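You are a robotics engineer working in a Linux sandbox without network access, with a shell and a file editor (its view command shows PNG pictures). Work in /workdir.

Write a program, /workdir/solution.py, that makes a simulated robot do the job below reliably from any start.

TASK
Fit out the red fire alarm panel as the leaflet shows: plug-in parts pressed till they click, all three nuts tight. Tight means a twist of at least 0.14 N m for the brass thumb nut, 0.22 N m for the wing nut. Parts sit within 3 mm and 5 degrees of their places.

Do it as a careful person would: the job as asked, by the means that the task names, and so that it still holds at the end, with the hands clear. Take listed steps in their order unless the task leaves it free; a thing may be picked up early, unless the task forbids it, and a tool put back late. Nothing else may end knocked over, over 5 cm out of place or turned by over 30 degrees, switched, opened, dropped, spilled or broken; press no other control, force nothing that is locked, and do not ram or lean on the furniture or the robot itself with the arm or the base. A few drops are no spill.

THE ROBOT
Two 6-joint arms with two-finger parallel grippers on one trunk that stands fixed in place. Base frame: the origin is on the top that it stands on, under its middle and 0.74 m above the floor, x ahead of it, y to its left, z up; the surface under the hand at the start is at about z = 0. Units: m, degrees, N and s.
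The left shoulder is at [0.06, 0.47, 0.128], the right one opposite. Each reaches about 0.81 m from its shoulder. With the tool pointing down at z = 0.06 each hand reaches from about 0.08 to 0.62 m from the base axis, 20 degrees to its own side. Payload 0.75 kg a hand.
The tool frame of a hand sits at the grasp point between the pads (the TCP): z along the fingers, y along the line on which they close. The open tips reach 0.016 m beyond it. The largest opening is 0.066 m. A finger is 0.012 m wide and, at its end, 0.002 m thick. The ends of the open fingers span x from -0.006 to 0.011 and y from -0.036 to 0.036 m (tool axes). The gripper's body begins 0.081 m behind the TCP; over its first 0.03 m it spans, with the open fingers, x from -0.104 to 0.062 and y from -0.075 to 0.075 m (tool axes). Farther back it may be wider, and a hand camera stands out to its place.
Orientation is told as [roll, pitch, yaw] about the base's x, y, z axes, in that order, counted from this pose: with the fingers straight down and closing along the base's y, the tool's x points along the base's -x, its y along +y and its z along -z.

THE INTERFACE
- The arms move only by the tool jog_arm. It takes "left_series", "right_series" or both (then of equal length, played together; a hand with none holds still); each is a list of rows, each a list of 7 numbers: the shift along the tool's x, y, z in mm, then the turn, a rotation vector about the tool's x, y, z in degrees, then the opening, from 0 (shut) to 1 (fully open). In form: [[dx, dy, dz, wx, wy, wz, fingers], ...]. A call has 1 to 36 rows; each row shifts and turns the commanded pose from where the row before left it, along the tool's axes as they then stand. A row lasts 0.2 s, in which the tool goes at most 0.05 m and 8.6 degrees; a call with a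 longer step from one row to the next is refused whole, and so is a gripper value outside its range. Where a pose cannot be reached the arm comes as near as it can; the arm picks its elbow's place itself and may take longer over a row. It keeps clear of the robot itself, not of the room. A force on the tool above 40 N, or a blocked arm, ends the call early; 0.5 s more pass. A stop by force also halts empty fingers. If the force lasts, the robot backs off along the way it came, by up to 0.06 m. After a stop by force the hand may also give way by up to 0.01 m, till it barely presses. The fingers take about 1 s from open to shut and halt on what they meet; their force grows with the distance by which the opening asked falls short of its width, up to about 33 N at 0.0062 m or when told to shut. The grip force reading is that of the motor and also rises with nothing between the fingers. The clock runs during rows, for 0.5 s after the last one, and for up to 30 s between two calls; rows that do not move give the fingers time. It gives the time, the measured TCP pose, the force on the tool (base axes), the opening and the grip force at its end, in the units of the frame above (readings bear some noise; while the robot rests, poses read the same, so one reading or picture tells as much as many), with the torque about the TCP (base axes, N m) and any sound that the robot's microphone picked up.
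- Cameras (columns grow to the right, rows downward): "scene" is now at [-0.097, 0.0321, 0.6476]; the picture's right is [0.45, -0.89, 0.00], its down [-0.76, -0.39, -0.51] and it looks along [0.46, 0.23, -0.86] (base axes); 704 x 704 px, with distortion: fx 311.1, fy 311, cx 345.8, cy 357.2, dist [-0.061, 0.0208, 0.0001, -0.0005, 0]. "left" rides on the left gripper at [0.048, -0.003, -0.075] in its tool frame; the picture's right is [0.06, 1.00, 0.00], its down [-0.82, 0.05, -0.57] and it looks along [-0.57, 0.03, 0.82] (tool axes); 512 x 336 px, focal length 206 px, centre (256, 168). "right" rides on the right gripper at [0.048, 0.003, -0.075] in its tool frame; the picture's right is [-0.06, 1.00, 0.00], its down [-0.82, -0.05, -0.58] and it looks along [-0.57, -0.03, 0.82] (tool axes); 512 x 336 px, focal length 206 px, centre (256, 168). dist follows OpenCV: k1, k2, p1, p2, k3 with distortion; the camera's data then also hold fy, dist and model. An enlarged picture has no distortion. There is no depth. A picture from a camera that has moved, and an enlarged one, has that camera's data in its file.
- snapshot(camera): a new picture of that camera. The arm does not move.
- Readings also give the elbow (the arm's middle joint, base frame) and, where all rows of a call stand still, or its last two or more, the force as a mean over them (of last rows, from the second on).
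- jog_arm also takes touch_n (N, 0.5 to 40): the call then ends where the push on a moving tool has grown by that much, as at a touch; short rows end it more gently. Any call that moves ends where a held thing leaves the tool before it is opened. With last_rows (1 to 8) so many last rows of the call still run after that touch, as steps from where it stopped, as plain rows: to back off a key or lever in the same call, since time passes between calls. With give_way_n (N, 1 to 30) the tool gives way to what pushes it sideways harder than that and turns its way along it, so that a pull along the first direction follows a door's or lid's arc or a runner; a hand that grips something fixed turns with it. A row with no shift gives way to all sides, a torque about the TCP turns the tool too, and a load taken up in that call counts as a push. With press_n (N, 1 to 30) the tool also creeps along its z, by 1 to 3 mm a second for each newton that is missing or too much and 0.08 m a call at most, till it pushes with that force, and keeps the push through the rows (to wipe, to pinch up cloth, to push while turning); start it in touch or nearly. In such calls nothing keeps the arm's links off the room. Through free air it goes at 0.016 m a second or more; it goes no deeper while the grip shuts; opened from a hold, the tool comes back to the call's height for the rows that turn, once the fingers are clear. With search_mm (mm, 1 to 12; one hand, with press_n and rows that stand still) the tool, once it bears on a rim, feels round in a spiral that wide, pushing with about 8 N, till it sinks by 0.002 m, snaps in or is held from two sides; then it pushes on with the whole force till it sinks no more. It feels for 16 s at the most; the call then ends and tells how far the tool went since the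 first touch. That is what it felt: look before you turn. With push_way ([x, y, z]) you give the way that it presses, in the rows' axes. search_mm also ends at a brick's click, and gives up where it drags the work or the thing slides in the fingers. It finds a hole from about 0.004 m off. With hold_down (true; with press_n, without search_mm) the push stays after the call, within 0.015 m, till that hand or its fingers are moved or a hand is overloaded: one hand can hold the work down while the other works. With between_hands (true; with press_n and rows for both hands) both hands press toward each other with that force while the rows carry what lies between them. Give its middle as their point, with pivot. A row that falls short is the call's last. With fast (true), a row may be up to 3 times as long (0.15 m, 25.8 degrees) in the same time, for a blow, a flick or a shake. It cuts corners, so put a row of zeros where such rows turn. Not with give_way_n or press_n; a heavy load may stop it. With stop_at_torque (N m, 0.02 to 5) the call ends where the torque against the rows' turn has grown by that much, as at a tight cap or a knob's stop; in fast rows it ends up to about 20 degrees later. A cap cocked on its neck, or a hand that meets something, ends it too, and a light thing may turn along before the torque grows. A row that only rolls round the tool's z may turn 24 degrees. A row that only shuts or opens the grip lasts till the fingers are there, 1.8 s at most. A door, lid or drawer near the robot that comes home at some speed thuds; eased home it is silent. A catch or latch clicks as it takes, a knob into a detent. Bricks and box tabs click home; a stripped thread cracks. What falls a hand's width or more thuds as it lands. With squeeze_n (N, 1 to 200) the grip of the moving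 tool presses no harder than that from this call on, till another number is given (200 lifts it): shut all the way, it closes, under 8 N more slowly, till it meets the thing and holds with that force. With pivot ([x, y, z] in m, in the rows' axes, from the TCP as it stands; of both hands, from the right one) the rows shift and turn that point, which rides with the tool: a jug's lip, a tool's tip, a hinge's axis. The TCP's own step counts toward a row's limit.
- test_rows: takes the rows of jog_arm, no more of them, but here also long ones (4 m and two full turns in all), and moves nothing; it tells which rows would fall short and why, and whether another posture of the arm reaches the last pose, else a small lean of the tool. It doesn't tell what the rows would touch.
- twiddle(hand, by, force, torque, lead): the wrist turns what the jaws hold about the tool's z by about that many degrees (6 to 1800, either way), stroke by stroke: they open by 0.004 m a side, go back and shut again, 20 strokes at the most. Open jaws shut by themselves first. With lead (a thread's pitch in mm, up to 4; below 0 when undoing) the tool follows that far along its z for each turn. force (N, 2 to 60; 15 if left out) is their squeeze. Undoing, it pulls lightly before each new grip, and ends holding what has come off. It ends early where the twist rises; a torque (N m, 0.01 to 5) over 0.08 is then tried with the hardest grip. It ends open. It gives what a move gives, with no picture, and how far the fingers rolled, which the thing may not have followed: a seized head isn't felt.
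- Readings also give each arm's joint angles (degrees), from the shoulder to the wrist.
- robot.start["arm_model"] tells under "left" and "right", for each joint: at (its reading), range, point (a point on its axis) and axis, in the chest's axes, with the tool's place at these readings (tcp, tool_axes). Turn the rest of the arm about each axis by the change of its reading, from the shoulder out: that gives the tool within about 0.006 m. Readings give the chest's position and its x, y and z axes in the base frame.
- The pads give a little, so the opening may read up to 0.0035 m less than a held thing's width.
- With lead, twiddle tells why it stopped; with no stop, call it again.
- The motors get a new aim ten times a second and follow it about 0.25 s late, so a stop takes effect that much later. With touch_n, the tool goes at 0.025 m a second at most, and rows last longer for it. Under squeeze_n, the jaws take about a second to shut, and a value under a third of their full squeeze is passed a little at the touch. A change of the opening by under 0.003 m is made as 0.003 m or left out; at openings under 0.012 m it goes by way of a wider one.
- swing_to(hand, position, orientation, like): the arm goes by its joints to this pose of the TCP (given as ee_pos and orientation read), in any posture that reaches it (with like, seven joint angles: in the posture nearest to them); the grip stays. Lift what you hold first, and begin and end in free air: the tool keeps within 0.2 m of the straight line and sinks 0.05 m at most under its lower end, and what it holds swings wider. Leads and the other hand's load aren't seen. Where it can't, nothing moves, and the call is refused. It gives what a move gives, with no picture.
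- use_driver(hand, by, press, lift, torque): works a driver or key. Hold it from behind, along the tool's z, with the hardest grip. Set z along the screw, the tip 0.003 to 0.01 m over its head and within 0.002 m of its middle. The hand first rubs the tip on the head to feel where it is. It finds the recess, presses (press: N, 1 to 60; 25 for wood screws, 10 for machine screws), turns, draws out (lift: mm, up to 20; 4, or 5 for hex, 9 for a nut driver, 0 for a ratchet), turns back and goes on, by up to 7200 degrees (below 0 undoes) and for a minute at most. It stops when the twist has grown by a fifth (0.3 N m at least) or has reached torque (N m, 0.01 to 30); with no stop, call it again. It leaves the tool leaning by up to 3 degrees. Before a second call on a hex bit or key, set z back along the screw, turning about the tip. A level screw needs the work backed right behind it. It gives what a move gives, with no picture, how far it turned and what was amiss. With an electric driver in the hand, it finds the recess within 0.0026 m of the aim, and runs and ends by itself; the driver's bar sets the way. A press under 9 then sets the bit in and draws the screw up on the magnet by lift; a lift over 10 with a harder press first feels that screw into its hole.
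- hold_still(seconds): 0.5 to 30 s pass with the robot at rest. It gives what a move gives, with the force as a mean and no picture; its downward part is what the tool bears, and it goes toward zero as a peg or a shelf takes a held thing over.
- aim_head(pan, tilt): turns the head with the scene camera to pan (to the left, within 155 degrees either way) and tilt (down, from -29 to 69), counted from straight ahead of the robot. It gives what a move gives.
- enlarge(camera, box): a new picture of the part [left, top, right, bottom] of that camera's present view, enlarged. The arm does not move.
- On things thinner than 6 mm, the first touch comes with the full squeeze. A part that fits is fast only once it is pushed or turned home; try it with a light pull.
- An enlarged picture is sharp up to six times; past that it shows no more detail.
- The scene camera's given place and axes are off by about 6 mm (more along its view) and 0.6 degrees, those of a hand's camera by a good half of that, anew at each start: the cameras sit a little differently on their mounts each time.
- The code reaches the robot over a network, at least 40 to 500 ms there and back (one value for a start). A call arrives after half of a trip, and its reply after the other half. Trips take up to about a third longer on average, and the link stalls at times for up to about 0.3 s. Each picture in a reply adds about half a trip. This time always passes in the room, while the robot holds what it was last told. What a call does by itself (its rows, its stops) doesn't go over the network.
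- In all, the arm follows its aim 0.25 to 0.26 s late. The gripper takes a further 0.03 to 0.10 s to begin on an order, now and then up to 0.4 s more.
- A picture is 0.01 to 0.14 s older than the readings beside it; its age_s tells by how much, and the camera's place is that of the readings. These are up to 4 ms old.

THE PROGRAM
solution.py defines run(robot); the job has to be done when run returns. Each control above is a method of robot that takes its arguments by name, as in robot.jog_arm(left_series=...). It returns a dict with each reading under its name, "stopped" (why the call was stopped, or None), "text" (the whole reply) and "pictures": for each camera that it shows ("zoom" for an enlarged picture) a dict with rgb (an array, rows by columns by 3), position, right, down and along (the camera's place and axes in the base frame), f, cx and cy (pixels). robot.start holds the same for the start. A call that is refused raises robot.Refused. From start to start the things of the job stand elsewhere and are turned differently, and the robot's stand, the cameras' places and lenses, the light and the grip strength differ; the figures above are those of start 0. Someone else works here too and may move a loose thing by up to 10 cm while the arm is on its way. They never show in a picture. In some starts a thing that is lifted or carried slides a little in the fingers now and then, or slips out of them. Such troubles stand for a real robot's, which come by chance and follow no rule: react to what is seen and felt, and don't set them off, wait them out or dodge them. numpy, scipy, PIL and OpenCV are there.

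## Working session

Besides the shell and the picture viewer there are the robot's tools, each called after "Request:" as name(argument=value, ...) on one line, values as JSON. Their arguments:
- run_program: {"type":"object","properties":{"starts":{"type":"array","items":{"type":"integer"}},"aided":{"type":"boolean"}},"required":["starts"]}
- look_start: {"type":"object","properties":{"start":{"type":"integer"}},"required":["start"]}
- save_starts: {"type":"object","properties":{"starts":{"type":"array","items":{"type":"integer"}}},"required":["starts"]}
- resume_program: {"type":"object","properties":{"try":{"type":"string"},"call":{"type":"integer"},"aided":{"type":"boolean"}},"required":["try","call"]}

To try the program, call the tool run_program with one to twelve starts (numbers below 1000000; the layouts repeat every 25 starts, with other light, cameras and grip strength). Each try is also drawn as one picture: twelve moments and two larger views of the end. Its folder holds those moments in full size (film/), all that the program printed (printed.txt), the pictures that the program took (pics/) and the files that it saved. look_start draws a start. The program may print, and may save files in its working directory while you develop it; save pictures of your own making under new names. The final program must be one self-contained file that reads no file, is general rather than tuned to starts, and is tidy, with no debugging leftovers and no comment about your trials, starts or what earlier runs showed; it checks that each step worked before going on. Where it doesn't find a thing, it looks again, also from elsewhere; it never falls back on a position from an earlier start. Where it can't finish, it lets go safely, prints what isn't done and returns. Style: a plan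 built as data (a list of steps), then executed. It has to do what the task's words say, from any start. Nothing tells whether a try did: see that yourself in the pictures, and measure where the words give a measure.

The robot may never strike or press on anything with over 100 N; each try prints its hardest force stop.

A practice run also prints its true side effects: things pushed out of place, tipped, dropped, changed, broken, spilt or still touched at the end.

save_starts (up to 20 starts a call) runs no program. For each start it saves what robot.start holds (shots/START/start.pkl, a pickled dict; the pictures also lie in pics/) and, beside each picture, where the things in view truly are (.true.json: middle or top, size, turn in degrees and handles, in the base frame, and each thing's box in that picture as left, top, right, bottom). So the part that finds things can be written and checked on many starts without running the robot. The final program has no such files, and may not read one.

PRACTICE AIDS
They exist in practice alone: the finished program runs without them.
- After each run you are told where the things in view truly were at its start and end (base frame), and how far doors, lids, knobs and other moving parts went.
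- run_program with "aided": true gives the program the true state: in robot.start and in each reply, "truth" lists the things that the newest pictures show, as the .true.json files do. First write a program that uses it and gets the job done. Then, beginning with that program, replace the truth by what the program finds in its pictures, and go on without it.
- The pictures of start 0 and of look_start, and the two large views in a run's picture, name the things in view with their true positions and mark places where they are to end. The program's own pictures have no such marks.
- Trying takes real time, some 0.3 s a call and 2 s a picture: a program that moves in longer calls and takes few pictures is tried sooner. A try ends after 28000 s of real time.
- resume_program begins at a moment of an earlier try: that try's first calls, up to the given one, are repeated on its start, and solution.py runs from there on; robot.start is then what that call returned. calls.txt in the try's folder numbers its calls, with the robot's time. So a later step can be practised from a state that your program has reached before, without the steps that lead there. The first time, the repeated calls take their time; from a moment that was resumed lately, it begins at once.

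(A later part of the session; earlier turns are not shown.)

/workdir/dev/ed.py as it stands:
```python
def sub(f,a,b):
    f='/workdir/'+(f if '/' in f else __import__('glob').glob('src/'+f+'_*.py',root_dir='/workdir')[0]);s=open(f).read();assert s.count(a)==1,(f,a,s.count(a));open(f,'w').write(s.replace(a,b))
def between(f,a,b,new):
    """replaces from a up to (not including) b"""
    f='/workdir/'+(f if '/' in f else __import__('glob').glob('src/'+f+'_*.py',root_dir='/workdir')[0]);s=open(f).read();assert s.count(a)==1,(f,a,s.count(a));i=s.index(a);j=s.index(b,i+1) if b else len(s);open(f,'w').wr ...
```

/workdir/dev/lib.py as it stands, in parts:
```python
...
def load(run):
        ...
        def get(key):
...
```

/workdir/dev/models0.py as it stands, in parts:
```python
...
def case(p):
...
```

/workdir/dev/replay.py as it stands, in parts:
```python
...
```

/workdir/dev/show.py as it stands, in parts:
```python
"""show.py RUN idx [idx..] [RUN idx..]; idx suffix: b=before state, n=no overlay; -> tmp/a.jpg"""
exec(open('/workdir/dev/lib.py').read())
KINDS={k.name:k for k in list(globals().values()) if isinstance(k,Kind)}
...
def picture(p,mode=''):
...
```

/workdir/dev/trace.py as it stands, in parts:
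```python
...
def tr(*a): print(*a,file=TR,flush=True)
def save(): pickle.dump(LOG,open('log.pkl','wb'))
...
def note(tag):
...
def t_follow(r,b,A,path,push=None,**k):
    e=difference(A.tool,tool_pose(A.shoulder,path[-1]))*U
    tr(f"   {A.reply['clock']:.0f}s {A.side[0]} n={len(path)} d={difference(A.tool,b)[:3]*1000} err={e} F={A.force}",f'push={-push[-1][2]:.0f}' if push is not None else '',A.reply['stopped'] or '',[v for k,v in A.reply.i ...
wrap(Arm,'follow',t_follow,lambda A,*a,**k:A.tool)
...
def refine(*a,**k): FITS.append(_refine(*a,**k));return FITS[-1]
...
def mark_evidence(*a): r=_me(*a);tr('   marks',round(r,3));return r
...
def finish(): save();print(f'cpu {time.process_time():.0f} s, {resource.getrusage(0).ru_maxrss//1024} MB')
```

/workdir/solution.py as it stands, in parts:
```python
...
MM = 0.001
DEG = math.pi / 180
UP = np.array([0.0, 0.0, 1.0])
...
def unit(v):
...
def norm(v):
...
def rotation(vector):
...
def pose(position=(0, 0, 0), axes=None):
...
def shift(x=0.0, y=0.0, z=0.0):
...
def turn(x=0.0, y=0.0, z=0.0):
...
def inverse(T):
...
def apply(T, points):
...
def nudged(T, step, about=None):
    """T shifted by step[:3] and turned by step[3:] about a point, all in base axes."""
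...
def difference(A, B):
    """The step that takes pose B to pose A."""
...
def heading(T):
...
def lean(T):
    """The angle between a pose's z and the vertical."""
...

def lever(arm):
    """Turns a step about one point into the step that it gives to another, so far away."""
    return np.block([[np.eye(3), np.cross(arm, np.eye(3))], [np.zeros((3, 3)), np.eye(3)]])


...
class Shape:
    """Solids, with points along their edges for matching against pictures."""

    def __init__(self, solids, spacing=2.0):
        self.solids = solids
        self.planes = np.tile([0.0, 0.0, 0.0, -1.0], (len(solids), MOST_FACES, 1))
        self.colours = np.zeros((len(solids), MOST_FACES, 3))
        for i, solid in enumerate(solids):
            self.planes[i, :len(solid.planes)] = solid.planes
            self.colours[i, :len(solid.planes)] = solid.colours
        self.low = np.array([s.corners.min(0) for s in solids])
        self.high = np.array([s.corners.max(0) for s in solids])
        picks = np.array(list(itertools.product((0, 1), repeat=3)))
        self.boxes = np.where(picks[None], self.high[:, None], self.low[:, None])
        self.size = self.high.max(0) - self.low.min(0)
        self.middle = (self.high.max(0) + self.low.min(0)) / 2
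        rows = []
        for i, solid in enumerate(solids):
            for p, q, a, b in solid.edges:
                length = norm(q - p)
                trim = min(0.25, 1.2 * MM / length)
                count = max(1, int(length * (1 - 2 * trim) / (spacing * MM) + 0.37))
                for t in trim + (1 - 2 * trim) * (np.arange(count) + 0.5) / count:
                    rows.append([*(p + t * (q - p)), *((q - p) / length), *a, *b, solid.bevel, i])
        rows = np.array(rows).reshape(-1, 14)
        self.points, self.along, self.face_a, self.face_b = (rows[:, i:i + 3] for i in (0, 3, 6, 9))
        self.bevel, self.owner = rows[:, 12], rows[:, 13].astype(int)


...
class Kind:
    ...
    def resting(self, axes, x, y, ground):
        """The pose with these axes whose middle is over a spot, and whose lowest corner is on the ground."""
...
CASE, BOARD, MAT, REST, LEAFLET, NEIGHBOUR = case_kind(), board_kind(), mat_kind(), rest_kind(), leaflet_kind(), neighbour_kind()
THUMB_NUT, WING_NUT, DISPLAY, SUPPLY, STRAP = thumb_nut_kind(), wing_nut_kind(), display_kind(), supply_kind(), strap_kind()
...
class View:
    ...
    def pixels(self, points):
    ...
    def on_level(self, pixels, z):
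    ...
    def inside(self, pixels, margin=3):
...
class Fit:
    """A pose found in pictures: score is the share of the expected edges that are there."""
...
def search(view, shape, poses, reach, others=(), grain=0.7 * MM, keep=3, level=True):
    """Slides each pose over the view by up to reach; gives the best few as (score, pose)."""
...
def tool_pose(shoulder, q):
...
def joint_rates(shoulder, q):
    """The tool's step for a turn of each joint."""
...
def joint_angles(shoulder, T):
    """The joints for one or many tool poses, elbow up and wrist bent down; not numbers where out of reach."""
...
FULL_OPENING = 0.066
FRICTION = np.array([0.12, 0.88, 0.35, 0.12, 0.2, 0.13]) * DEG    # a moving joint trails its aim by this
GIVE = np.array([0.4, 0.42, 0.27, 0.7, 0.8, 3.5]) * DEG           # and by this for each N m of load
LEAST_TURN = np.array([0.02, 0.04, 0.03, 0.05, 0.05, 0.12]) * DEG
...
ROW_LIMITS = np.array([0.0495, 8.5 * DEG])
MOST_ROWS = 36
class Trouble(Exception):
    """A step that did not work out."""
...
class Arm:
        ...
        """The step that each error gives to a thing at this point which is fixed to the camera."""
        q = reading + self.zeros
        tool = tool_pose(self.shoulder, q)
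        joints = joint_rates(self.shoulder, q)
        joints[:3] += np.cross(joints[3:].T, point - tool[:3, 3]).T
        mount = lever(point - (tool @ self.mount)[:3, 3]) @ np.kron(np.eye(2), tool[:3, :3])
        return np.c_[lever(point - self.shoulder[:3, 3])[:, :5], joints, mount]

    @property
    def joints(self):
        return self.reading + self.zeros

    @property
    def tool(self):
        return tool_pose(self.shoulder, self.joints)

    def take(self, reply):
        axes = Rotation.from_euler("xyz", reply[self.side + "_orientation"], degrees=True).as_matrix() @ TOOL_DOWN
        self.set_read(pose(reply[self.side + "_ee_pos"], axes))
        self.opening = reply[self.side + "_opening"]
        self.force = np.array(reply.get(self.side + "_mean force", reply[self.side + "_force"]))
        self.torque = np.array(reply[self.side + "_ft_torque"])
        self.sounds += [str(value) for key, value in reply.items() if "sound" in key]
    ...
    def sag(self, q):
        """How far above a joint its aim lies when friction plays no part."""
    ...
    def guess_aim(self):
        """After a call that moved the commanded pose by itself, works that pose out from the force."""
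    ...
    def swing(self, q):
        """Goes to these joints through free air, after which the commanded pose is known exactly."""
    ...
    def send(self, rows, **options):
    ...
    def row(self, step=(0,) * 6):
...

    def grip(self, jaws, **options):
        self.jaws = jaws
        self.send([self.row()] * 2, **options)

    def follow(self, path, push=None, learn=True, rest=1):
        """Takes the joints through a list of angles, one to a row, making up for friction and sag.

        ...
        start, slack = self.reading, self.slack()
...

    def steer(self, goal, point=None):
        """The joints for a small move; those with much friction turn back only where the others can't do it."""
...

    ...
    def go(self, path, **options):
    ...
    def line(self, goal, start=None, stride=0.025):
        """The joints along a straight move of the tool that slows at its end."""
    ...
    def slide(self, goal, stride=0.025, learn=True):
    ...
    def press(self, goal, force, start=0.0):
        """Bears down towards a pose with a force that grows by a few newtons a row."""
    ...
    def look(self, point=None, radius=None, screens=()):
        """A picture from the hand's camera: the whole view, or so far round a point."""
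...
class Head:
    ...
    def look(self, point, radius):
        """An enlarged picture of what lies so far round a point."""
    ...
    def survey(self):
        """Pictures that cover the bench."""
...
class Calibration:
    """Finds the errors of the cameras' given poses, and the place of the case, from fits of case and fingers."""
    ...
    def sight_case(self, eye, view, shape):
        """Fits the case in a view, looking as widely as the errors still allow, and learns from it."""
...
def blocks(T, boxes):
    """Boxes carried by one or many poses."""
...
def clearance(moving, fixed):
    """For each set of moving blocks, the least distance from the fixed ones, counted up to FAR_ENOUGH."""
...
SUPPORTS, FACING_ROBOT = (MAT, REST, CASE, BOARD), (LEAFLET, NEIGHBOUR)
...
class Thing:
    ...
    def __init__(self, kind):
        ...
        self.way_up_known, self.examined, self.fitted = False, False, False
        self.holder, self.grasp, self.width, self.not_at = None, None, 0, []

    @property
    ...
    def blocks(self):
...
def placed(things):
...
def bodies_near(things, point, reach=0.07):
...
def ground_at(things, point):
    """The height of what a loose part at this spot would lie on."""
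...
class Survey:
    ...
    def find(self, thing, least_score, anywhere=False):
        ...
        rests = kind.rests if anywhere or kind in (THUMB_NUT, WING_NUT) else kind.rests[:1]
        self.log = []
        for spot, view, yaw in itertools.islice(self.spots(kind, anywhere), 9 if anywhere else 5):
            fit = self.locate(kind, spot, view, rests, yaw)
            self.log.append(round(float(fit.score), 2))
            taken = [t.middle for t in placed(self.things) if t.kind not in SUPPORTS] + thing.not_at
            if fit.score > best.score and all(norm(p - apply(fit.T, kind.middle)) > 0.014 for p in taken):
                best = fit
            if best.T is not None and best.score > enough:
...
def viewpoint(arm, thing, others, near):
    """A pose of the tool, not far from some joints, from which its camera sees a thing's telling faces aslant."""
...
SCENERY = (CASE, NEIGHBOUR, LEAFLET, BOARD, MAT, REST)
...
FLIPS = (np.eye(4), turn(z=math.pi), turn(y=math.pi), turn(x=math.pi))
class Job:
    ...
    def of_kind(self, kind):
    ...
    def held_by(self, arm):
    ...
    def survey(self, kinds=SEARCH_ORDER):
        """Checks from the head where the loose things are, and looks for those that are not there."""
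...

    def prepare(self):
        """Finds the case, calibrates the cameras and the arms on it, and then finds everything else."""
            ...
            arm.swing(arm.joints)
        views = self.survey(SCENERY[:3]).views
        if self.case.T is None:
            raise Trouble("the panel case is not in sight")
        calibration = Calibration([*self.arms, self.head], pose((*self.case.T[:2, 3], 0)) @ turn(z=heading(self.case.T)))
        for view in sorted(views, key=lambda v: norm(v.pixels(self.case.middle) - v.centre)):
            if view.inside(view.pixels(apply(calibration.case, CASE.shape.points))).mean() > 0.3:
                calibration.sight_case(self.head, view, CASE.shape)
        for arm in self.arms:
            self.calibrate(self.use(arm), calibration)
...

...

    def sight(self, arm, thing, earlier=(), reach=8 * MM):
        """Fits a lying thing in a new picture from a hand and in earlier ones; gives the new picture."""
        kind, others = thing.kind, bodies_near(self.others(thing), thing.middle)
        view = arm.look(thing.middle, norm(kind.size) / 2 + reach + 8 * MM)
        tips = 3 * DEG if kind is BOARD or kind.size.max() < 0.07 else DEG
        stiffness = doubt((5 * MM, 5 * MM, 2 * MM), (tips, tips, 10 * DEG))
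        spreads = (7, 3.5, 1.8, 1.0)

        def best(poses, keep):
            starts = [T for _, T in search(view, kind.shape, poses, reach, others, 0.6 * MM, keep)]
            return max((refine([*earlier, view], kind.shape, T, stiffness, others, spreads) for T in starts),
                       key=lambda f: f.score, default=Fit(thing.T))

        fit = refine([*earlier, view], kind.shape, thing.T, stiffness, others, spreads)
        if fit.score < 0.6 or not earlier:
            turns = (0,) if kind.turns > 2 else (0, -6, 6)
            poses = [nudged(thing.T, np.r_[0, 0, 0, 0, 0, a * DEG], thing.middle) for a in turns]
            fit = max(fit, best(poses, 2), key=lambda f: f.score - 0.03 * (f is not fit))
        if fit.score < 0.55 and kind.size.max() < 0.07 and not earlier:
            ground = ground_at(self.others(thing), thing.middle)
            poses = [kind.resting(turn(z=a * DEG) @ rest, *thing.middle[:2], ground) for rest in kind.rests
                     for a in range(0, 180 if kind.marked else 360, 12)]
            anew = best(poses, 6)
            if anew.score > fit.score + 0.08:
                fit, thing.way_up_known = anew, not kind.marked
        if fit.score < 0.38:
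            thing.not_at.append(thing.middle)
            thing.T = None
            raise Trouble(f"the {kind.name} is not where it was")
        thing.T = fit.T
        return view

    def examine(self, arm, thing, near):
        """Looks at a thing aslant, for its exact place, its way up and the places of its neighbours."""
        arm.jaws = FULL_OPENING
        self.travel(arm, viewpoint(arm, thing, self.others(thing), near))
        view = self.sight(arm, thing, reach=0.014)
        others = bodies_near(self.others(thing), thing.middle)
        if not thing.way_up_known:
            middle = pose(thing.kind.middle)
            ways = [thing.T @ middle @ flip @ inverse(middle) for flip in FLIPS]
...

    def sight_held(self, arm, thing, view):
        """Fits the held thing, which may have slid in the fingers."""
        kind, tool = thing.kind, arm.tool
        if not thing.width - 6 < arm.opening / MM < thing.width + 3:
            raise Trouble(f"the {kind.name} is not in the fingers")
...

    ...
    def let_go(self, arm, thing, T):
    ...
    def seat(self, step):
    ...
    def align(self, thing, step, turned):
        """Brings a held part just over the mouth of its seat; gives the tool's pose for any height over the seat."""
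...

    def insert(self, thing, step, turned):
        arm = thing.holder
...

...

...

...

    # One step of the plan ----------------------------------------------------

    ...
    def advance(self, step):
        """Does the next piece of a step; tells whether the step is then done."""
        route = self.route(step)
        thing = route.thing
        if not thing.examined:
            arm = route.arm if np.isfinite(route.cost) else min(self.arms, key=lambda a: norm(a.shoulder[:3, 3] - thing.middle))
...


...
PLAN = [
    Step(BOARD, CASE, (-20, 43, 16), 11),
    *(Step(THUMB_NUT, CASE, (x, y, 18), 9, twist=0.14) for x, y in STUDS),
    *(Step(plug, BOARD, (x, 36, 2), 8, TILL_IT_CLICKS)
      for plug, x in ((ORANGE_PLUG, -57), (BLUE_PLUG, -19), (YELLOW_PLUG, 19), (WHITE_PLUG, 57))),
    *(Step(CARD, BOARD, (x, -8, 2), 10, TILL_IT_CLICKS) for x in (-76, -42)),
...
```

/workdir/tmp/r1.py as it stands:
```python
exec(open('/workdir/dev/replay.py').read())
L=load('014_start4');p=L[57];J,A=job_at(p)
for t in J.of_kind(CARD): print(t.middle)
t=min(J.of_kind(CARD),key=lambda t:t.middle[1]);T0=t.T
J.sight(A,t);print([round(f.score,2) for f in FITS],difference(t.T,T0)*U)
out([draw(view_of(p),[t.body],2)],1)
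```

```bash
cd /workdir && python3 - <<'E'
exec(open('dev/ed.py').read())
between('f','    def follow(self','    def steer(','''    def follow(self, path, push=None, learn=True, rest=1, loose=False, **options):
        """Takes the joints through a list of angles, one to a row, making up for friction and sag.

        push lists a force for each row which the tool is to exert there; loose leaves no pull on the joints.
        Tells whether all rows ran."""
        start, slack = self.reading, self.slack()
        here, aim, rows, travel = start, self.aim, [], np.zeros(6)
        for i, q in enumerate(path):
            step = q - self.zeros - here
            step = step * (np.abs(step) > LEAST_TURN)
            here, travel = here + step, np.where(step * travel < 0, 0, travel) + step
            slack = np.where(step != 0, np.sign(step) * FRICTION, slack) * (not loose)
            strain = 0 if push is None else GIVE * (joint_rates(self.shoulder, q)[:3].T @ push[i])
            change = difference(tool_pose(self.given_shoulder, here + self.sag(here) + slack + strain), aim)
            count = max(1, math.ceil(max(np.linalg.norm(change.reshape(2, 3), axis=1) / ROW_LIMITS)))
            for _ in range(count):
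                local = (change.reshape(2, 3) @ aim[:3, :3]) / count
                rows.append(self.row([*local[0] / MM, *local[1] / DEG]))
                aim = aim @ pose(local[0], rotation(local[1]))
        rows += [self.row()] * rest
        if not all(self.send(rows[i:i + MOST_ROWS], **options) for i in range(0, len(rows), MOST_ROWS)):
            return False
        self.aim, self.strain = aim, strain
        if learn and push is None and self.aim_known:
            slid = (np.abs(travel) > 0.7 * DEG) | ((self.reading - start) * np.sign(travel) > 0.1 * DEG)
            found = self.slack()
            excess = np.where(slid, found - slack, found - np.clip(found, -FRICTION, FRICTION))
            self.bias = np.clip(self.bias + (0.6 if norm(change[:3]) < 6 * MM else 0.3) * excess, -DEG, DEG)
        return True

    def relax(self):
        """Takes the strain off the joints, so that the tool stays where it is when it lets go."""
        self.follow([self.joints], learn=False, loose=True)

''')
sub('f','''    @property
    def tool(self):''','''    @property
    def twist(self):
        """The torque with which the wrist turns the tool about its own z."""
        return -float(self.torque @ self.read[:3, 2])

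    @property
    def tool(self):''')
sub('f','''    def grip(self, jaws''','''    def holds(self, width):
        return max(width - 5, 1.5) < self.opening / MM < width + 3

    def heard_click(self):
        return any(word in sound for sound in self.sounds for word in ("click", "snap"))

    def grip(self, jaws''')
sub('a','''def lever(arm):''','''def levelled(T):
    """A pose turned the least that makes one of its axes upright."""
    axis = T[:3, np.abs(T[2, :3]).argmax()]
    tip = np.cross(axis * np.sign(axis[2]), UP)
    return nudged(T, np.r_[0, 0, 0, unit(tip) * math.asin(min(norm(tip), 1))])


def lever(arm):''')
between('k','    def sight(self','    def sight_held(','''    def sight(self, arm, thing, earlier=(), reach=8 * MM):
        """Fits a lying thing in a new picture from a hand and in earlier ones; gives the new picture."""
        kind, others = thing.kind, bodies_near(self.others(thing), thing.middle)
        view = arm.look(thing.middle, norm(kind.size) / 2 + reach + 8 * MM)
        views, ground = [*earlier, view], ground_at(self.others(thing), thing.middle)
        tips = 3 * DEG if kind is BOARD or kind.size.max() < 0.07 else DEG
        stiffness, spreads = doubt((5 * MM, 5 * MM, 2 * MM), (tips, tips, 10 * DEG)), (7, 3.5, 1.8, 1.0)

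        def best(poses, keep):
            starts = [T for _, T in search(view, kind.shape, poses, reach, others, 0.6 * MM, keep)]
            return max((refine(views, kind.shape, T, stiffness, others, spreads) for T in starts),
                       key=lambda f: f.score, default=Fit(thing.T))

        def laid_flat(T):
            middle = apply(T, kind.middle)
            height = apply(kind.resting(levelled(T), 0, 0, ground), kind.middle)[2]
            return kind.resting(levelled(T), *view.on_level(view.pixels(middle), height)[:2], ground)

        fit = refine(views, kind.shape, thing.T, stiffness, others, spreads)
        if fit.score < 0.6 or not earlier:
            turns = (0,) if kind.turns > 2 and lean(thing.T) < 0.5 else (0, -6, 6)
            poses = [nudged(thing.T, np.r_[0, 0, 0, 0, 0, a * DEG], thing.middle) for a in turns]
            fit = max(fit, best(poses, 2), key=lambda f: f.score - 0.03 * (f is not fit))
        if fit.score < 0.55 and kind.size.max() < 0.07 and not thing.examined:
            poses = [kind.resting(turn(z=a * DEG) @ rest, *thing.middle[:2], ground) for rest in kind.rests
                     for a in range(0, 180 if kind.marked else 360, 12)]
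            anew = best(poses, 6)
            if anew.score > fit.score + 0.08:
                fit, thing.way_up_known = anew, not kind.marked
        flat = laid_flat(fit.T)
        if norm(difference(flat, fit.T) * (0, 0, 25, 1, 1, 0)) < 9 * DEG:
            flat = refine(views, kind.shape, flat, doubt((5 * MM, 5 * MM, 0.2 * MM), (0.2 * DEG, 0.2 * DEG, 10 * DEG)), others, spreads)
            fit = max(fit, flat, key=lambda f: f.score + 0.05 * (f is flat))
        if fit.score < 0.38:
            thing.doubt()
            raise Trouble(f"the {kind.name} is not where it was")
        thing.T = fit.T
        return view

    def examine(self, arm, thing, near):
        """Looks at a thing aslant, for its exact place, its way up and the places of its neighbours."""
        arm.jaws = FULL_OPENING
        self.travel(arm, viewpoint(arm, thing, self.others(thing), near))
        wide, surroundings = arm.look(), thing.blocks[None] + np.r_[0, 0, 0, [0.04] * 3, [0] * 9]
        for other in placed(self.others(thing)):
            if not other.fitted and clearance(surroundings, other.blocks)[0] < 0:
                around = bodies_near(self.others(other), other.middle)
                stiffness = doubt((4 * MM, 4 * MM, 0.5 * MM), (0.5 * DEG, 0.5 * DEG, 2 * DEG))
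                for _, T in search(wide, other.kind.shape, [other.T], 9 * MM, around, keep=1):
                    fit = refine([wide], other.kind.shape, T, stiffness, around, guess=other.T)
                    other.T = fit.T if fit.score > 0.45 and fit.count > 25 else other.T
        view = self.sight(arm, thing, reach=0.014)
        if not thing.way_up_known:
            middle, others = pose(thing.kind.middle), bodies_near(self.others(thing), thing.middle)
            ways = [thing.T @ middle @ flip @ inverse(middle) for flip in FLIPS]
            thing.T = max(ways, key=lambda T: mark_evidence(view, thing.kind.marked, T, others))
        thing.way_up_known, thing.examined = True, True

''')
sub('k','''        if not thing.width - 6 < arm.opening / MM < thing.width + 3:''','''        if not arm.holds(thing.width):''')
sub('i','''        self.holder, self.grasp, self.width, self.not_at = None, None, 0, []
''','''        self.holder, self.grasp, self.width = None, None, 0
        self.last_seen, self.misses = None, []

    def doubt(self):
        """It was not seen where it should be: it is looked at once more if it had been examined, else sought."""
        if not self.examined:
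            self.misses.append(self.middle)
            self.last_seen, self.T = self.middle, None
        self.examined = False
''')
sub('i','''taken = [t.middle for t in placed(self.things) if t.kind not in SUPPORTS] + thing.not_at
            if fit.score > best.score and all(norm(p - apply(fit.T, kind.middle)) > 0.014 for p in taken):
                best = fit''','''if fit.score > best.score:
                middle = apply(fit.T, kind.middle)
                fit.score -= 0.08 * sum(norm(p - middle) < 0.014 for p in thing.misses)
                taken = any(norm(t.middle - middle) < 0.012 for t in placed(self.things) if t.kind not in SUPPORTS)
                best = fit if fit.score > best.score and not taken else best''')
sub('i','''        self.log = []
''','')
sub('i','''            self.log.append(round(float(fit.score), 2))
''','')
sub('k','''        views = self.survey(SCENERY[:3]).views
        if self.case.T is None:
            raise Trouble("the panel case is not in sight")
        calibration = Calibration([*self.arms, self.head], pose((*self.case.T[:2, 3], 0)) @ turn(z=heading(self.case.T)))
        for view in sorted(views, key=lambda v: norm(v.pixels(self.case.middle) - v.centre)):
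            if view.inside(view.pixels(apply(calibration.case, CASE.shape.points))).mean() > 0.3:
                calibration.sight_case(self.head, view, CASE.shape)
        for arm''','''        calibration = self.find_case()
        for arm''')
sub('k','''    def prepare(self):''','''    def find_case(self):
        """Starts the calibration with the case as the head sees it."""
        views = self.survey(SCENERY[:3]).views
        if self.case.T is None:
            raise Trouble("the panel case is not in sight")
        calibration = Calibration([*self.arms, self.head], pose((*self.case.T[:2, 3], 0)) @ turn(z=heading(self.case.T)))
        for view in sorted(views, key=lambda v: norm(v.pixels(self.case.middle) - v.centre)):
            if view.inside(view.pixels(apply(calibration.case, CASE.shape.points))).mean() > 0.3:
                calibration.sight_case(self.head, view, CASE.shape)
        return calibration

    def prepare(self):''')
between('k','    def insert(self','    # One step of the plan','''    def height(self, thing, step):
        """How far the held part still is over its seat."""
        return (thing.holder.tool @ thing.grasp)[2, 3] - self.seat(step)[2, 3]

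    def insert(self, thing, step, turned):
        arm = thing.holder
        goal = self.align(thing, step, turned)

        def below(rise=0.0):
            return shift(z=rise - self.height(thing, step)) @ arm.tool

        arm.sounds.clear()
        if step.twist:
            arm.slide(goal(step.depth * MM - 2 * MM), stride=4 * MM, learn=False)
            arm.press(below(step.depth * MM - 3 * MM), 3)
            return self.screw(thing, step, turned)
        arm.slide(goal(max(step.depth - 5, 0) * MM), stride=4 * MM, learn=False)
        arm.press(below(max(step.depth - 5, 0) * MM), 3)
        if self.height(thing, step) > (step.depth - 1.5) * MM:
            raise Trouble(f"the {thing.kind.name} did not enter its seat")
        force = 3
        for harder in step.forces:
            arm.press(below(), harder, force)
            force = harder
            if arm.heard_click():
                break
        arm.relax()
        self.let_go(arm, thing, self.seat(step) @ turned)
        thing.fitted = True

    def recover(self):
        """Lifts the hands clear after a mishap, and takes note of what they no longer hold."""
        for arm in self.arms:
            thing = self.held_by(arm)
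            if thing and not arm.holds(thing.width):
                thing.last_seen, thing.T, thing.holder = arm.tool[:3, 3], None, None
            if arm.tool[2, 3] < 0.15:
                arm.relax()
                arm.follow(arm.line(shift(z=0.03) @ arm.tool, stride=0.01), learn=False)
            if not arm.aim_known:
                arm.swing(arm.joints)

''')
sub('k','''        route = self.route(step)
        thing = route.thing
''','''        if not placed(t for t in self.of_kind(step.kind) if not t.fitted) and not any(t.holder for t in self.things):
            self.survey()
        route = self.route(step)
        thing = route.thing
''')
E
cat > dev/e11.py <<'E'
def screw(J,thing,step,turned):
    A=thing.holder;seat=J.seat(step);tr('  SCREW h',round(J.height(thing,step)*1000,1),'q6',A.joints[5]/DEG)
    def h(): return round(((A.tool@g)[2,3]-seat[2,3])*1000,1)
    g=thing.grasp
    if thing.kind is THUMB_NUT and step.place[0]<0:
        for k in range(4):
            A.take(J.robot.twiddle(hand=A.side,by=540,lead=1.5,torque=.2));tr(A.reply['text'][:260].replace('\n',' | '),{k:v for k,v in A.reply.items() if not k.startswith(('left_','right_','chest','head','text','pictures'))},'h',h(),'q6',A.joints[5]/DEG,A.opening)
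            A.look(seat[:3,3],.03);note('tw')
            if A.reply['stopped'] or 'tight' in A.reply['text']: break
        A.guess_aim();A.jaws=.03
    else:
        done=False
        for k in range(14):
            start=A.tool;log=[]
            def at(a): return joint_angles(A.shoulder,nudged(start,np.r_[0,0,0,0,0,-a*DEG],seat[:3,3]))
            span_=180 if k else min(180,(160-A.joints[5]/DEG)//10*10)
            if k==0 and span_<180: span_=max(span_,0)
            a=0
            while a<span_:
                d=15 if A.twist<.08 else 3
                A.follow([at(a+d/2),at(a+d)],push=[-3*UP]*2);a+=d
                log.append(f'{A.twist:.2f}/{(joint_angles(A.given_shoulder,A.aim)[5]-A.reading[5])/DEG:.1f}/{h()}')
                if A.twist>step.twist*1.5: done=True;break
            tr('  stroke',k,' '.join(log),A.opening,A.sounds)
            A.relax();A.grip((thing.width+7)*MM)
            if done: break
            start=A.tool;A.follow([at(-x) for x in np.linspace(0,180,24)[1:]],learn=False)
            A.look(seat[:3,3]+.01*UP,.03);note('back');A.grip(0)
    J.let_go(A,thing,seat@turned);thing.fitted=True;A.swing(A.joints);A.look(seat[:3,3]+.01*UP,.03);note('nut done')
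Job.screw=screw
def run(robot):
    J=Job(robot)
    try:
        J.prepare()
        for i in STEPS:
            step=PLAN[i];tr('STEP',i,step.kind.name);bad=0
            for _ in range(25):
                try:
                    if J.advance(step): break
                except Trouble as t:
                    tr('TROUBLE',t);print(i,t);bad+=1;J.recover()
                    if bad>3 and not any(t.holder for t in J.things): break
            save()
            if any(t.holder for t in J.things): break
    except Exception: tr(traceback.format_exc());print(traceback.format_exc()[-300:])
    finish()
STEPS=[0,1,2,16,17,18,19]
E
python3 - <<'E'
exec(open('/workdir/dev/ed.py').read())
sub('dev/trace.py',"""[v for k,v in A.reply.items() if 'sound' in k or 'hear' in k] or '')""","""[v for k,v in A.reply.items() if 'sound' in k or 'hear' in k] or '') if not k.get('quiet') and not (push is not None and len(path)==2 and abs(path[1][5]-path[0][5])>DEG) else 0""")
E
python3 tmp/r1.py; cat src/*.py dev/trace.py dev/e11.py > solution.py; python3 -c "import ast;ast.parse(open('/workdir/solution.py').read())"
```

```text
[ 0.422 -0.292  0.027]
[ 0.424 -0.245  0.026]
[0.48, 0.27, 0.31, 0.25, 0.25, 0.31, 0.31, 0.34, 0.34, 0.28] [ 0.623  2.4   -1.463  3.344  0.504  0.128]
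```

Request:
run_program(starts=[4,5,6,7])

```text
start 4: the program ran to its end; ended at 952 s after 740 calls; force stops 0; side effects: fp wing is still touched; picture: runs/015_start4/film.png
truly, at the start (base frame, m): red panel case middle [0.35, -0.02, 0.042], turned -90.0 degrees; main circuit board middle [0.068, 0.238, 0.023], turned -168.0 degrees; standby battery middle [0.576, 0.309, 0.031], turned -113.0 degrees; standby battery middle [0.464, 0.353, 0.031], turned 53.0 degrees; power supply middle [0.301, 0.368, 0.023], turned -142.0 degrees; yellow battery strap middle [0.498, 0.04, 0.006], turned -92.0 degrees; orange terminal plug middle [0.127, -0.149, 0.007], turned -26.0 degrees; blue terminal plug middle [0.47, -0.231, 0.013], turned -90.0 degrees; yellow terminal plug middle [0.375, -0.378, 0.013], turned -58.0 degrees; white terminal plug middle [0.275, -0.487, 0.007], turned -118.0 degrees; blue zone card middle [0.42, -0.237, 0.026], turned -90.0 degrees; blue zone card middle [0.42, -0.289, 0.026], turned -90.0 degrees; grey relay middle [0.34, -0.507, 0.008], turned 93.0 degrees; grey relay middle [0.334, -0.46, 0.008], turned -95.0 degrees; red fuse carrier middle [0.167, -0.069, 0.005], turned -38.0 degrees; red fuse carrier middle [0.526, -0.319, 0.005], turned 35.0 degrees
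truly, at the end (base frame, m): red panel case middle [0.349, -0.02, 0.042], turned -90.0 degrees; main circuit board middle [0.392, 0.001, 0.03], turned -90.0 degrees; standby battery middle [0.287, -0.044, 0.037], turned -90.0 degrees; standby battery middle [0.287, 0.067, 0.037], turned -90.0 degrees; power supply middle [0.301, 0.368, 0.023], turned -142.0 degrees; yellow battery strap middle [0.287, 0.012, 0.065], turned -90.0 degrees; orange terminal plug middle [0.126, -0.148, 0.007], turned -25.0 degrees; blue terminal plug middle [0.47, -0.231, 0.013], turned -90.0 degrees; yellow terminal plug middle [0.375, -0.378, 0.013], turned -58.0 degrees; white terminal plug middle [0.275, -0.487, 0.007], turned -118.0 degrees; blue zone card middle [0.42, -0.237, 0.026], turned -90.0 degrees; blue zone card middle [0.42, -0.289, 0.026], turned -90.0 degrees; grey relay middle [0.34, -0.507, 0.008], turned 93.0 degrees; grey relay middle [0.334, -0.46, 0.008], turned -95.0 degrees; red fuse carrier middle [0.167, -0.069, 0.005], turned -38.0 degrees; red fuse carrier middle [0.526, -0.319, 0.005], turned 35.0 degrees
0 the fingers did not get round the circuit board
19 the right arm was stopped: stopped in row 3 (right hand): the held thing left the tool; the commanded pose is now the measured one
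19 the right arm was stopped: stopped in row 4 (right hand): the held thing left the tool; the commanded pose is now the measured one
19 the wing nut is not in the fingers
19 no wing nut is in sight
cpu 67 s, 289 MB

start 5: the program ran to its end; ended at 857 s after 590 calls; force stops 1, the hardest at 40 N; side effects: fp wing is still touched; picture: runs/015_start5/film.png
truly, at the start (base frame, m): red panel case middle [0.343, -0.008, 0.042], turned -90.0 degrees; main circuit board middle [0.158, 0.296, 0.024], turned -11.0 degrees; standby battery middle [0.501, 0.345, 0.031], turned 179.0 degrees; standby battery middle [0.49, 0.183, 0.031], turned -88.0 degrees; power supply middle [0.382, 0.336, 0.023], turned 170.0 degrees; yellow battery strap middle [0.501, -0.068, 0.006], turned -90.0 degrees; orange terminal plug middle [0.287, -0.251, 0.013], turned -75.0 degrees; blue terminal plug middle [0.462, -0.24, 0.013], turned 81.0 degrees; yellow terminal plug middle [0.148, -0.079, 0.007], turned -89.0 degrees; white terminal plug middle [0.321, -0.48, 0.007], turned -123.0 degrees; blue zone card middle [0.42, -0.237, 0.026], turned -90.0 degrees; blue zone card middle [0.42, -0.289, 0.026], turned -90.0 degrees; grey relay middle [0.105, -0.087, 0.008], turned -19.0 degrees; grey relay middle [0.213, -0.34, 0.014], turned 177.0 degrees; red fuse carrier middle [0.533, -0.301, 0.005], turned 154.0 degrees; red fuse carrier middle [0.165, -0.324, 0.005], turned -43.0 degrees
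truly, at the end (base frame, m): red panel case middle [0.335, -0.004, 0.042], turned -88.0 degrees; main circuit board middle [0.378, 0.018, 0.03], turned -88.0 degrees; standby battery middle [0.271, 0.081, 0.037], turned 92.0 degrees; standby battery middle [0.274, -0.028, 0.043], turned -88.0 degrees; power supply middle [0.382, 0.336, 0.023], turned 170.0 degrees; yellow battery strap middle [0.501, -0.068, 0.006], turned -90.0 degrees; orange terminal plug middle [0.287, -0.251, 0.013], turned -75.0 degrees; blue terminal plug middle [0.462, -0.24, 0.013], turned 80.0 degrees; yellow terminal plug middle [0.148, -0.079, 0.007], turned -89.0 degrees; white terminal plug middle [0.321, -0.48, 0.007], turned -123.0 degrees; blue zone card middle [0.42, -0.237, 0.026], turned -90.0 degrees; blue zone card middle [0.42, -0.289, 0.026], turned -90.0 degrees; grey relay middle [0.105, -0.087, 0.008], turned -19.0 degrees; grey relay middle [0.213, -0.34, 0.014], turned 176.0 degrees; red fuse carrier middle [0.533, -0.301, 0.005], turned 154.0 degrees; red fuse carrier middle [0.165, -0.324, 0.005], turned -43.0 degrees
1 the right arm was stopped: None
1 the thumb nut is not where it was
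1 the thumb nut is not where it was
1 the right arm was stopped: stopped in row 4 (right hand): the held thing left the tool; the commanded pose is now the measured one
17 the left arm was stopped: stopped in row 1 (left hand): the force on the tool passed its limit at 40 N (the readings are from after the stop); the commanded pose is now the measured one
17 the battery did not enter its seat
17 the battery did not enter its seat
18 the fingers did not get round the strap
18 the fingers did not get round the strap
18 the fingers did not get round the strap
18 the fingers did not get round the strap
19 the wing nut is not in the fingers
19 no wing nut is in sight
19 no wing nut is in sight
19 the wing nut is not where it was
cpu 93 s, 298 MB

start 6: the program ran to its end; ended at 855 s after 626 calls; force stops 0; side effects: none; picture: runs/015_start6/film.png
truly, at the start (base frame, m): red panel case middle [0.35, -0.02, 0.042], turned -90.0 degrees; main circuit board middle [0.223, 0.291, 0.029], turned -118.0 degrees; standby battery middle [0.405, 0.402, 0.031], turned -25.0 degrees; standby battery middle [0.583, 0.345, 0.031], turned 25.0 degrees; power supply middle [0.391, 0.223, 0.023], turned 102.0 degrees; yellow battery strap middle [0.548, 0.249, 0.006], turned 173.0 degrees; orange terminal plug middle [0.421, -0.388, 0.013], turned 114.0 degrees; blue terminal plug middle [0.428, -0.321, 0.013], turned -41.0 degrees; yellow terminal plug middle [0.136, -0.312, 0.007], turned 44.0 degrees; white terminal plug middle [0.641, -0.395, 0.007], turned 158.0 degrees; blue zone card middle [0.42, -0.237, 0.026], turned -90.0 degrees; blue zone card middle [0.42, -0.289, 0.026], turned -90.0 degrees; grey relay middle [0.182, 0.053, 0.008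], turned 57.0 degrees; grey relay middle [0.467, -0.473, 0.008], turned -135.0 degrees; red fuse carrier middle [0.437, -0.203, 0.009], turned -177.0 degrees; red fuse carrier middle [0.175, -0.098, 0.005], turned 110.0 degrees
truly, at the end (base frame, m): red panel case middle [0.35, -0.02, 0.042], turned -90.0 degrees; main circuit board middle [0.392, 0.001, 0.03], turned -90.0 degrees; standby battery middle [0.288, 0.068, 0.037], turned -90.0 degrees; standby battery middle [0.288, -0.044, 0.037], turned -90.0 degrees; power supply middle [0.391, 0.223, 0.023], turned 102.0 degrees; yellow battery strap middle [0.288, 0.011, 0.065], turned 90.0 degrees; orange terminal plug middle [0.421, -0.388, 0.013], turned 114.0 degrees; blue terminal plug middle [0.428, -0.321, 0.013], turned -41.0 degrees; yellow terminal plug middle [0.136, -0.312, 0.007], turned 44.0 degrees; white terminal plug middle [0.641, -0.395, 0.007], turned 158.0 degrees; blue zone card middle [0.42, -0.237, 0.026], turned -90.0 degrees; blue zone card middle [0.42, -0.289, 0.026], turned -90.0 degrees; grey relay middle [0.182, 0.053, 0.008], turned 57.0 degrees; grey relay middle [0.467, -0.473, 0.008], turned -135.0 degrees; red fuse carrier middle [0.437, -0.203, 0.009], turned -177.0 degrees; red fuse carrier middle [0.175, -0.098, 0.005], turned 110.0 degrees
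19 the wing nut is not where it was
19 the wing nut is not in the fingers
19 the wing nut is not where it was
19 the fingers did not get round the wing nut
cpu 54 s, 297 MB

start 7: the program ran to its end; ended at 1081 s after 719 calls; force stops 0; side effects: none; picture: runs/015_start7/film.png
truly, at the start (base frame, m): red panel case middle [0.34, 0.285, 0.042], turned -94.0 degrees; main circuit board middle [0.188, 0.654, 0.029], turned 55.0 degrees; standby battery middle [0.436, 0.607, 0.031], turned -14.0 degrees; standby battery middle [0.466, 0.68, 0.031], turned 154.0 degrees; power supply middle [0.382, 0.528, 0.023], turned -74.0 degrees; yellow battery strap middle [0.501, 0.299, 0.006], turned -87.0 degrees; orange terminal plug middle [0.392, -0.122, 0.013], turned -59.0 degrees; blue terminal plug middle [0.366, 0.063, 0.013], turned -83.0 degrees; yellow terminal plug middle [0.501, 0.064, 0.007], turned 18.0 degrees; white terminal plug middle [0.347, -0.101, 0.013], turned 54.0 degrees; blue zone card middle [0.415, 0.044, 0.026], turned -90.0 degrees; blue zone card middle [0.415, -0.008, 0.026], turned -90.0 degrees; grey relay middle [0.456, 0.079, 0.012], turned 90.0 degrees; grey relay middle [0.142, 0.173, 0.008], turned -92.0 degrees; red fuse carrier middle [0.11, 0.088, 0.005], turned -12.0 degrees; red fuse carrier middle [0.125, 0.231, 0.005], turned -87.0 degrees
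truly, at the end (base frame, m): red panel case middle [0.339, 0.286, 0.042], turned -94.0 degrees; main circuit board middle [0.382, 0.303, 0.03], turned -94.0 degrees; standby battery middle [0.282, 0.377, 0.037], turned -94.0 degrees; standby battery middle [0.276, 0.267, 0.043], turned 86.0 degrees; yellow battery strap middle [0.279, 0.32, 0.075], turned 86.0 degrees; orange terminal plug middle [0.393, -0.122, 0.013], turned -59.0 degrees; blue terminal plug middle [0.366, 0.063, 0.013], turned -83.0 degrees; yellow terminal plug middle [0.501, 0.064, 0.007], turned 18.0 degrees; white terminal plug middle [0.347, -0.101, 0.013], turned 54.0 degrees; blue zone card middle [0.415, 0.044, 0.026], turned -90.0 degrees; blue zone card middle [0.415, -0.008, 0.026], turned -90.0 degrees; grey relay middle [0.456, 0.079, 0.012], turned 90.0 degrees; grey relay middle [0.142, 0.173, 0.008], turned -92.0 degrees; red fuse carrier middle [0.11, 0.088, 0.005], turned -12.0 degrees; red fuse carrier middle [0.125, 0.231, 0.005], turned -87.0 degrees; round buzzer middle [0.159, 0.325, 0.008], turned 17.0 degrees
19 the wing nut is not in the fingers
19 the wing nut is not where it was
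19 the wing nut is not where it was
19 the left arm was stopped: stopped in row 3 (left hand): the held thing left the tool; the commanded pose is now the measured one
cpu 55 s, 288 MB
```

```bash
cd /workdir; grep -n -A22 "SCREW" runs/015_start4/trace.txt | cut -c1-520 | head -48
```

```text
155:  SCREW h 3.6 q6 45.02967740750276
156-clock: 236.0 | left_ee_pos: [0.4336, 0.0977, 0.0553] | left_orientation: [-0.9, 5.7, -97.5] | left_force: [2.7, -3.0, 0.1] | left_mean force: [3.76, -3.31, 0.52] | left_ft_torque: [-0.02, -0.03, -0.03] | left_opening: 0.0 | left_gripper_force: 0.1 | left_joint angles: [46.4,  {'stopped': 'the grip shut on nothing', 'clock': 236.0, 'fingers rolled': 101.0, 'strokes': 3} h 11.8 q6 48.7504186458796 0.0
157-   grip 27 -> 27.1 0.0 moved [-2.4 -1.5  0.1  0.   0.3 -0.2] 
158-   239s l n=5 d=[ 0.3  2.  34.3] err=[ 0.3  2.  -5.7  0.4  0.6  0.3] F=[-1.2  1.6 -7.1]   
159-STEP 2 thumb nut
160- route thumb nut r cost 0.8 w=20.0 cpu 31
161-   245s l n=16 d=[-192.   406.6  212. ] err=[ 1.8 -0.6 -0.2 -0.   0.3  0. ] F=[7.7 0.8 6.2]   
162- * examine
163-   247s r n=9 d=[  -8.5  202.8 -242.4] err=[ 0.  -0.7 -1.2 -0.1  0.6  0.2] F=[1.3 0.2 5.4]   
164-  sight #63 [0.82, 0.82, 0.17, 0.76] [ 2.   4.8 -1.  -0.3 -2.6 -3.9] at [ 282.6 -291.5   12.3] low 4.9
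165- route thumb nut r cost 0.7 w=20.0 cpu 31
166- * pick
167-   249s r n=3 d=[50.1  3.9  7.4] err=[ 0.5 -1.2 -1.9 -0.4  0.2  0.2] F=[-7.9 -5.  -1.7]   
168-  sight #64 [0.81, 0.81, 0.81, 0.74] [-0.8  0.2  1.  -0.   0.6 -0.1] at [ 281.8 -291.3   13.3] low 5.9
169-   251s r n=4 d=[ -1.1   1.6 -24.4] err=[ 0.1  0.3  1.3  0.   0.2 -0.1] F=[0.  1.7 6.1]   
170-  sight #65 [0.81, 0.79] [-0.1 -0.  -0.  -0.1  1.  -5.7] at [ 281.7 -291.3   13.2] low 6.0
171-   252s r n=1 d=[ 0.7 -0.6 -1. ] err=[ 0.6 -0.3  0.4  0.1 -0.2 -0. ] F=[-9.9 -5.4 -0.8]   
172-   253s r n=3 d=[ -0.   -0.3 -10.5] err=[ 0.6 -0.6  1.2 -0.  -0.  -0.1] F=[2.6 0.7 6.2]   
173-   grip 0 -> 18.8 31.5 moved [-0.2  0.  -0.2  0.   0.   0. ] 
174-   256s r n=5 d=[-0.5  0.9 40.8] err=[-0.5  0.9  0.8  0.1 -0.1 -0.3] F=[ 0.3  0.1 -9.3]   
175-  held #66 [0.76] 36 [-0.8 -0.   0.5  0.4 -1.5  0. ] o=18.8
176- route thumb nut r cost 0.2 w=20.0 cpu 32
177- * insert
--
187:  SCREW h 4.1 q6 -23.590200670769377
188-  stroke 0 0.10/0.6/4.2 0.09/0.7/4.1 0.07/0.4/4.2 0.13/0.6/3.9 0.10/0.6/4.0 0.09/0.3/4.0 0.11/0.5/4.0 0.10/0.5/3.9 0.06/0.6/3.9 0.10/0.2/3.9 0.06/0.5/3.8 0.13/0.5/3.8 0.12/0.8/3.7 0.02/0.4/3.7 0.11/0.2/3.7 0.10/0.4/3.7 0.07/0.6/3.7 0.09/0.5/3.6 0.09/0.7/3.5 0.04/0.6/3.5 0.04/0.1/3.7 0.08/0.3/3.6 0.02/0.5/3.6 0.02/0.3/3.4 0.0185 []
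189-   294s r n=1 d=[-0.1  0.1  0. ] err=[-0.1  0.1  0.   0.  -0.  -0.1] F=[6.2 4.1 0.7]   
190-   grip 27 -> 26.4 0.1 moved [-0.4  0.2 -0.   0.   0.1  0. ] 
191-   300s r n=23 d=[0.4 2.3 1.5] err=[-1.1  1.1  1.5  0.2 -0.  -0.3] F=[-5.6 -9.5  1. ]   
192-   grip 0 -> 18.5 31.9 moved [ 1.  -0.3  0.3 -0.1 -0.3  0.2] 
193-  stroke 1 0.09/0.6/5.1 0.06/0.4/5.0 0.12/0.3/5.0 0.04/0.1/5.0 0.04/0.2/5.0 0.07/0.5/5.0 0.15/0.7/4.9 0.11/0.6/4.8 0.12/0.9/4.7 0.11/0.7/4.7 0.04/0.5/4.7 0.10/0.4/4.8 0.08/0.9/4.7 0.01/0.6/4.7 0.03/0.4/4.6 0.04/0.2/4.6 0.05/0.5/4.6 0.03/0.1/4.4 -0.01/0.5/4.3 0.0175 []
194-   325s r n=1 d=[0. 0. 0.] err=[0. 0. 0. 0. 0. 0.] F=[-2.9 -2.7 -4.6]   
195-   grip 27 -> 27.4 0.0 moved [-0.4  0.2  0.2  0.1  0.1  0. ] 
196-   332s r n=23 d=[-0.8  0.2  1.5] err=[-1.4  1.   1.5 -0.  -0.1 -0.3] F=[-10.1 -12.7  -1.2]   
197-   grip 0 -> 17.5 32.3 moved [ 0.9 -0.6 -0.1 -0.1 -0.1  0.3] 
198-  stroke 2 0.11/0.6/5.8 0.05/0.6/5.8 0.09/0.5/5.8 0.11/0.7/5.9 0.06/0.6/5.9 0.10/0.5/5.8 0.10/0.3/5.8 0.07/0.2/5.8 0.09/0.2/5.7 0.09/0.7/5.6 0.04/0.1/5.6 0.09/0.2/5.6 0.13/0.6/5.6 0.09/0.6/5.6 0.02/0.3/5.5 0.07/0.4/5.4 0.03/0.5/5.4 -0.02/0.4/5.3 0.01/0.2/5.3 0.03/0.8/5.4 0.0175 []
199-   357s r n=1 d=[-0.1  0.   0. ] err=[-0.1  0.   0.  -0.1 -0.2 -0.1] F=[ 1.5 -1.2 -2.8]   
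200-   grip 27 -> 27.4 0.0 moved [-0.5  0.5 -0.   0.1  0.1 -0.1] 
201-   364s r n=23 d=[-0.5 -0.6  2.2] err=[-1.4  1.   2.2  0.1 -0.3 -0.1] F=[ -8.1 -11.2  -1.2]   
202-   grip 0 -> 17.5 32.4 moved [ 0.7 -0.2  0.1 -0.1 -0.1  0.3] 
203-  stroke 3 0.09/0.4/7.4 0.04/0.4/7.4 0.14/0.3/7.2 0.12/0.6/7.3 0.09/0.5/7.3 0.09/0.7/7.2 0.09/0.7/7.3 0.03/0.2/7.3 0.06/0.5/7.3 0.10/0.4/7.2 0.08/0.4/7.2 0.07/0.1/7.0 0.13/0.3/6.9 0.09/0.5/6.9 0.09/0.7/6.9 0.10/0.6/6.9 0.01/0.1/7.0 0.07/0.1/6.9 0.03/0.9/6.9 0.02/0.6/7.1 0.03/3.0/7.1 0.0175 []
204-   391s r n=1 d=[-0. -0.  0.] err=[-0.  -0.   0.   0.2  0.1  1.9] F=[ 7.3 10.2  0.4]   
205-   grip 27 -> 27.4 0.1 moved [-0.6 -0.1  0.1 -0.   0.1 -0. ] 
206-   398s r n=23 d=[ 0.7 -0.6  0.7] err=[ 0.2 -0.2  0.7  0.2  0.4  2. ] F=[ 9.6 10.8 -2.7]   
207-   grip 0 -> 0.0 22.2 moved [-0.9  1.3  2.   0.3 -0.2  0.4] 
208-  stroke 4 0.06/2.9/8.3 0.07/2.8/8.3 0.07/2.8/8.2 -0.01/2.8/8.2 0.06/2.8/8.4 0.08/3.1/8.4 0.03/3.3/8.4 0.01/3.0/8.3 -0.00/3.0/8.4 0.00/3.0/8.3 0.00/3.3/8.4 0.00/3.3/8.4 0.0 []
209-   414s r n=1 d=[-0.5  0.3 -0.1] err=[-0.5  0.3 -0.1  0.2  0.1  2. ] F=[7.4 8.7 0.4]   
```

```bash
cd /workdir && cat > dev/tags.py <<'E'
exec(open('/workdir/dev/lib.py').read())
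L=load(sys.argv[1]);print(' '.join(f"{i}:{p.get('tag','')[:14].replace(' ','_')}" for i,p in enumerate(L) if i>38 and any(w in p.get('tag','') for w in sys.argv[2:] or [''])))
E
for k in 4 5 6 7; do python3 dev/tags.py 015_start$k tw back done; done; for k in 5 6 7; do grep -A1 "SCREW" runs/015_start$k/trace.txt | cut -c1-100 | grep SCREW;  grep "^clock" runs/015_start$k/trace.txt | cut -c262-; done; python3 dev/show.py 015_start4 61n 62n 69n 70n 71n 72n 73n 74n 75n
```

```text
60:tw 61:nut_done 69:back 70:back 71:back 72:back 73:back 74:back 75:back 76:back 77:back 78:back 79:back 80:back 81:back 82:back 83:nut_done
80:back 81:back 82:back 83:back 84:nut_done
55:tw 56:nut_done 66:back 67:back 68:back 69:back 70:back 71:back 72:back 73:back 74:back 75:back 76:back 77:back 78:back 79:nut_done
54:tw 55:nut_done 69:back 70:back 71:back 72:back 73:back 74:back 75:back 76:back 77:back 78:back 79:back 80:back 81:back 82:back 83:nut_done
  SCREW h 3.9 q6 -36.357062833283365
  SCREW h 4.7 q6 43.75586092595805
  SCREW h 5.2 q6 140.86827450315457
 angles: [46.8, {'stopped': 'the grip shut on nothing', 'clock': 205.8, 'fingers rolled': 112.0, 'strokes': 4} h 13.3 q6 175.65984992218782 0.0
  SCREW h 4.0 q6 79.43316681969395
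  SCREW h 3.9 q6 48.42193800630913
7.4, 58.3, -1 {'stopped': 'the force on the tool changed by as much as was asked; the commanded pose is now the measured one', 'clock': 223.1, 'fingers rolled': 60.0, 'strokes': 1} h 6.0 q6 114.75358147008313 0.0659
```

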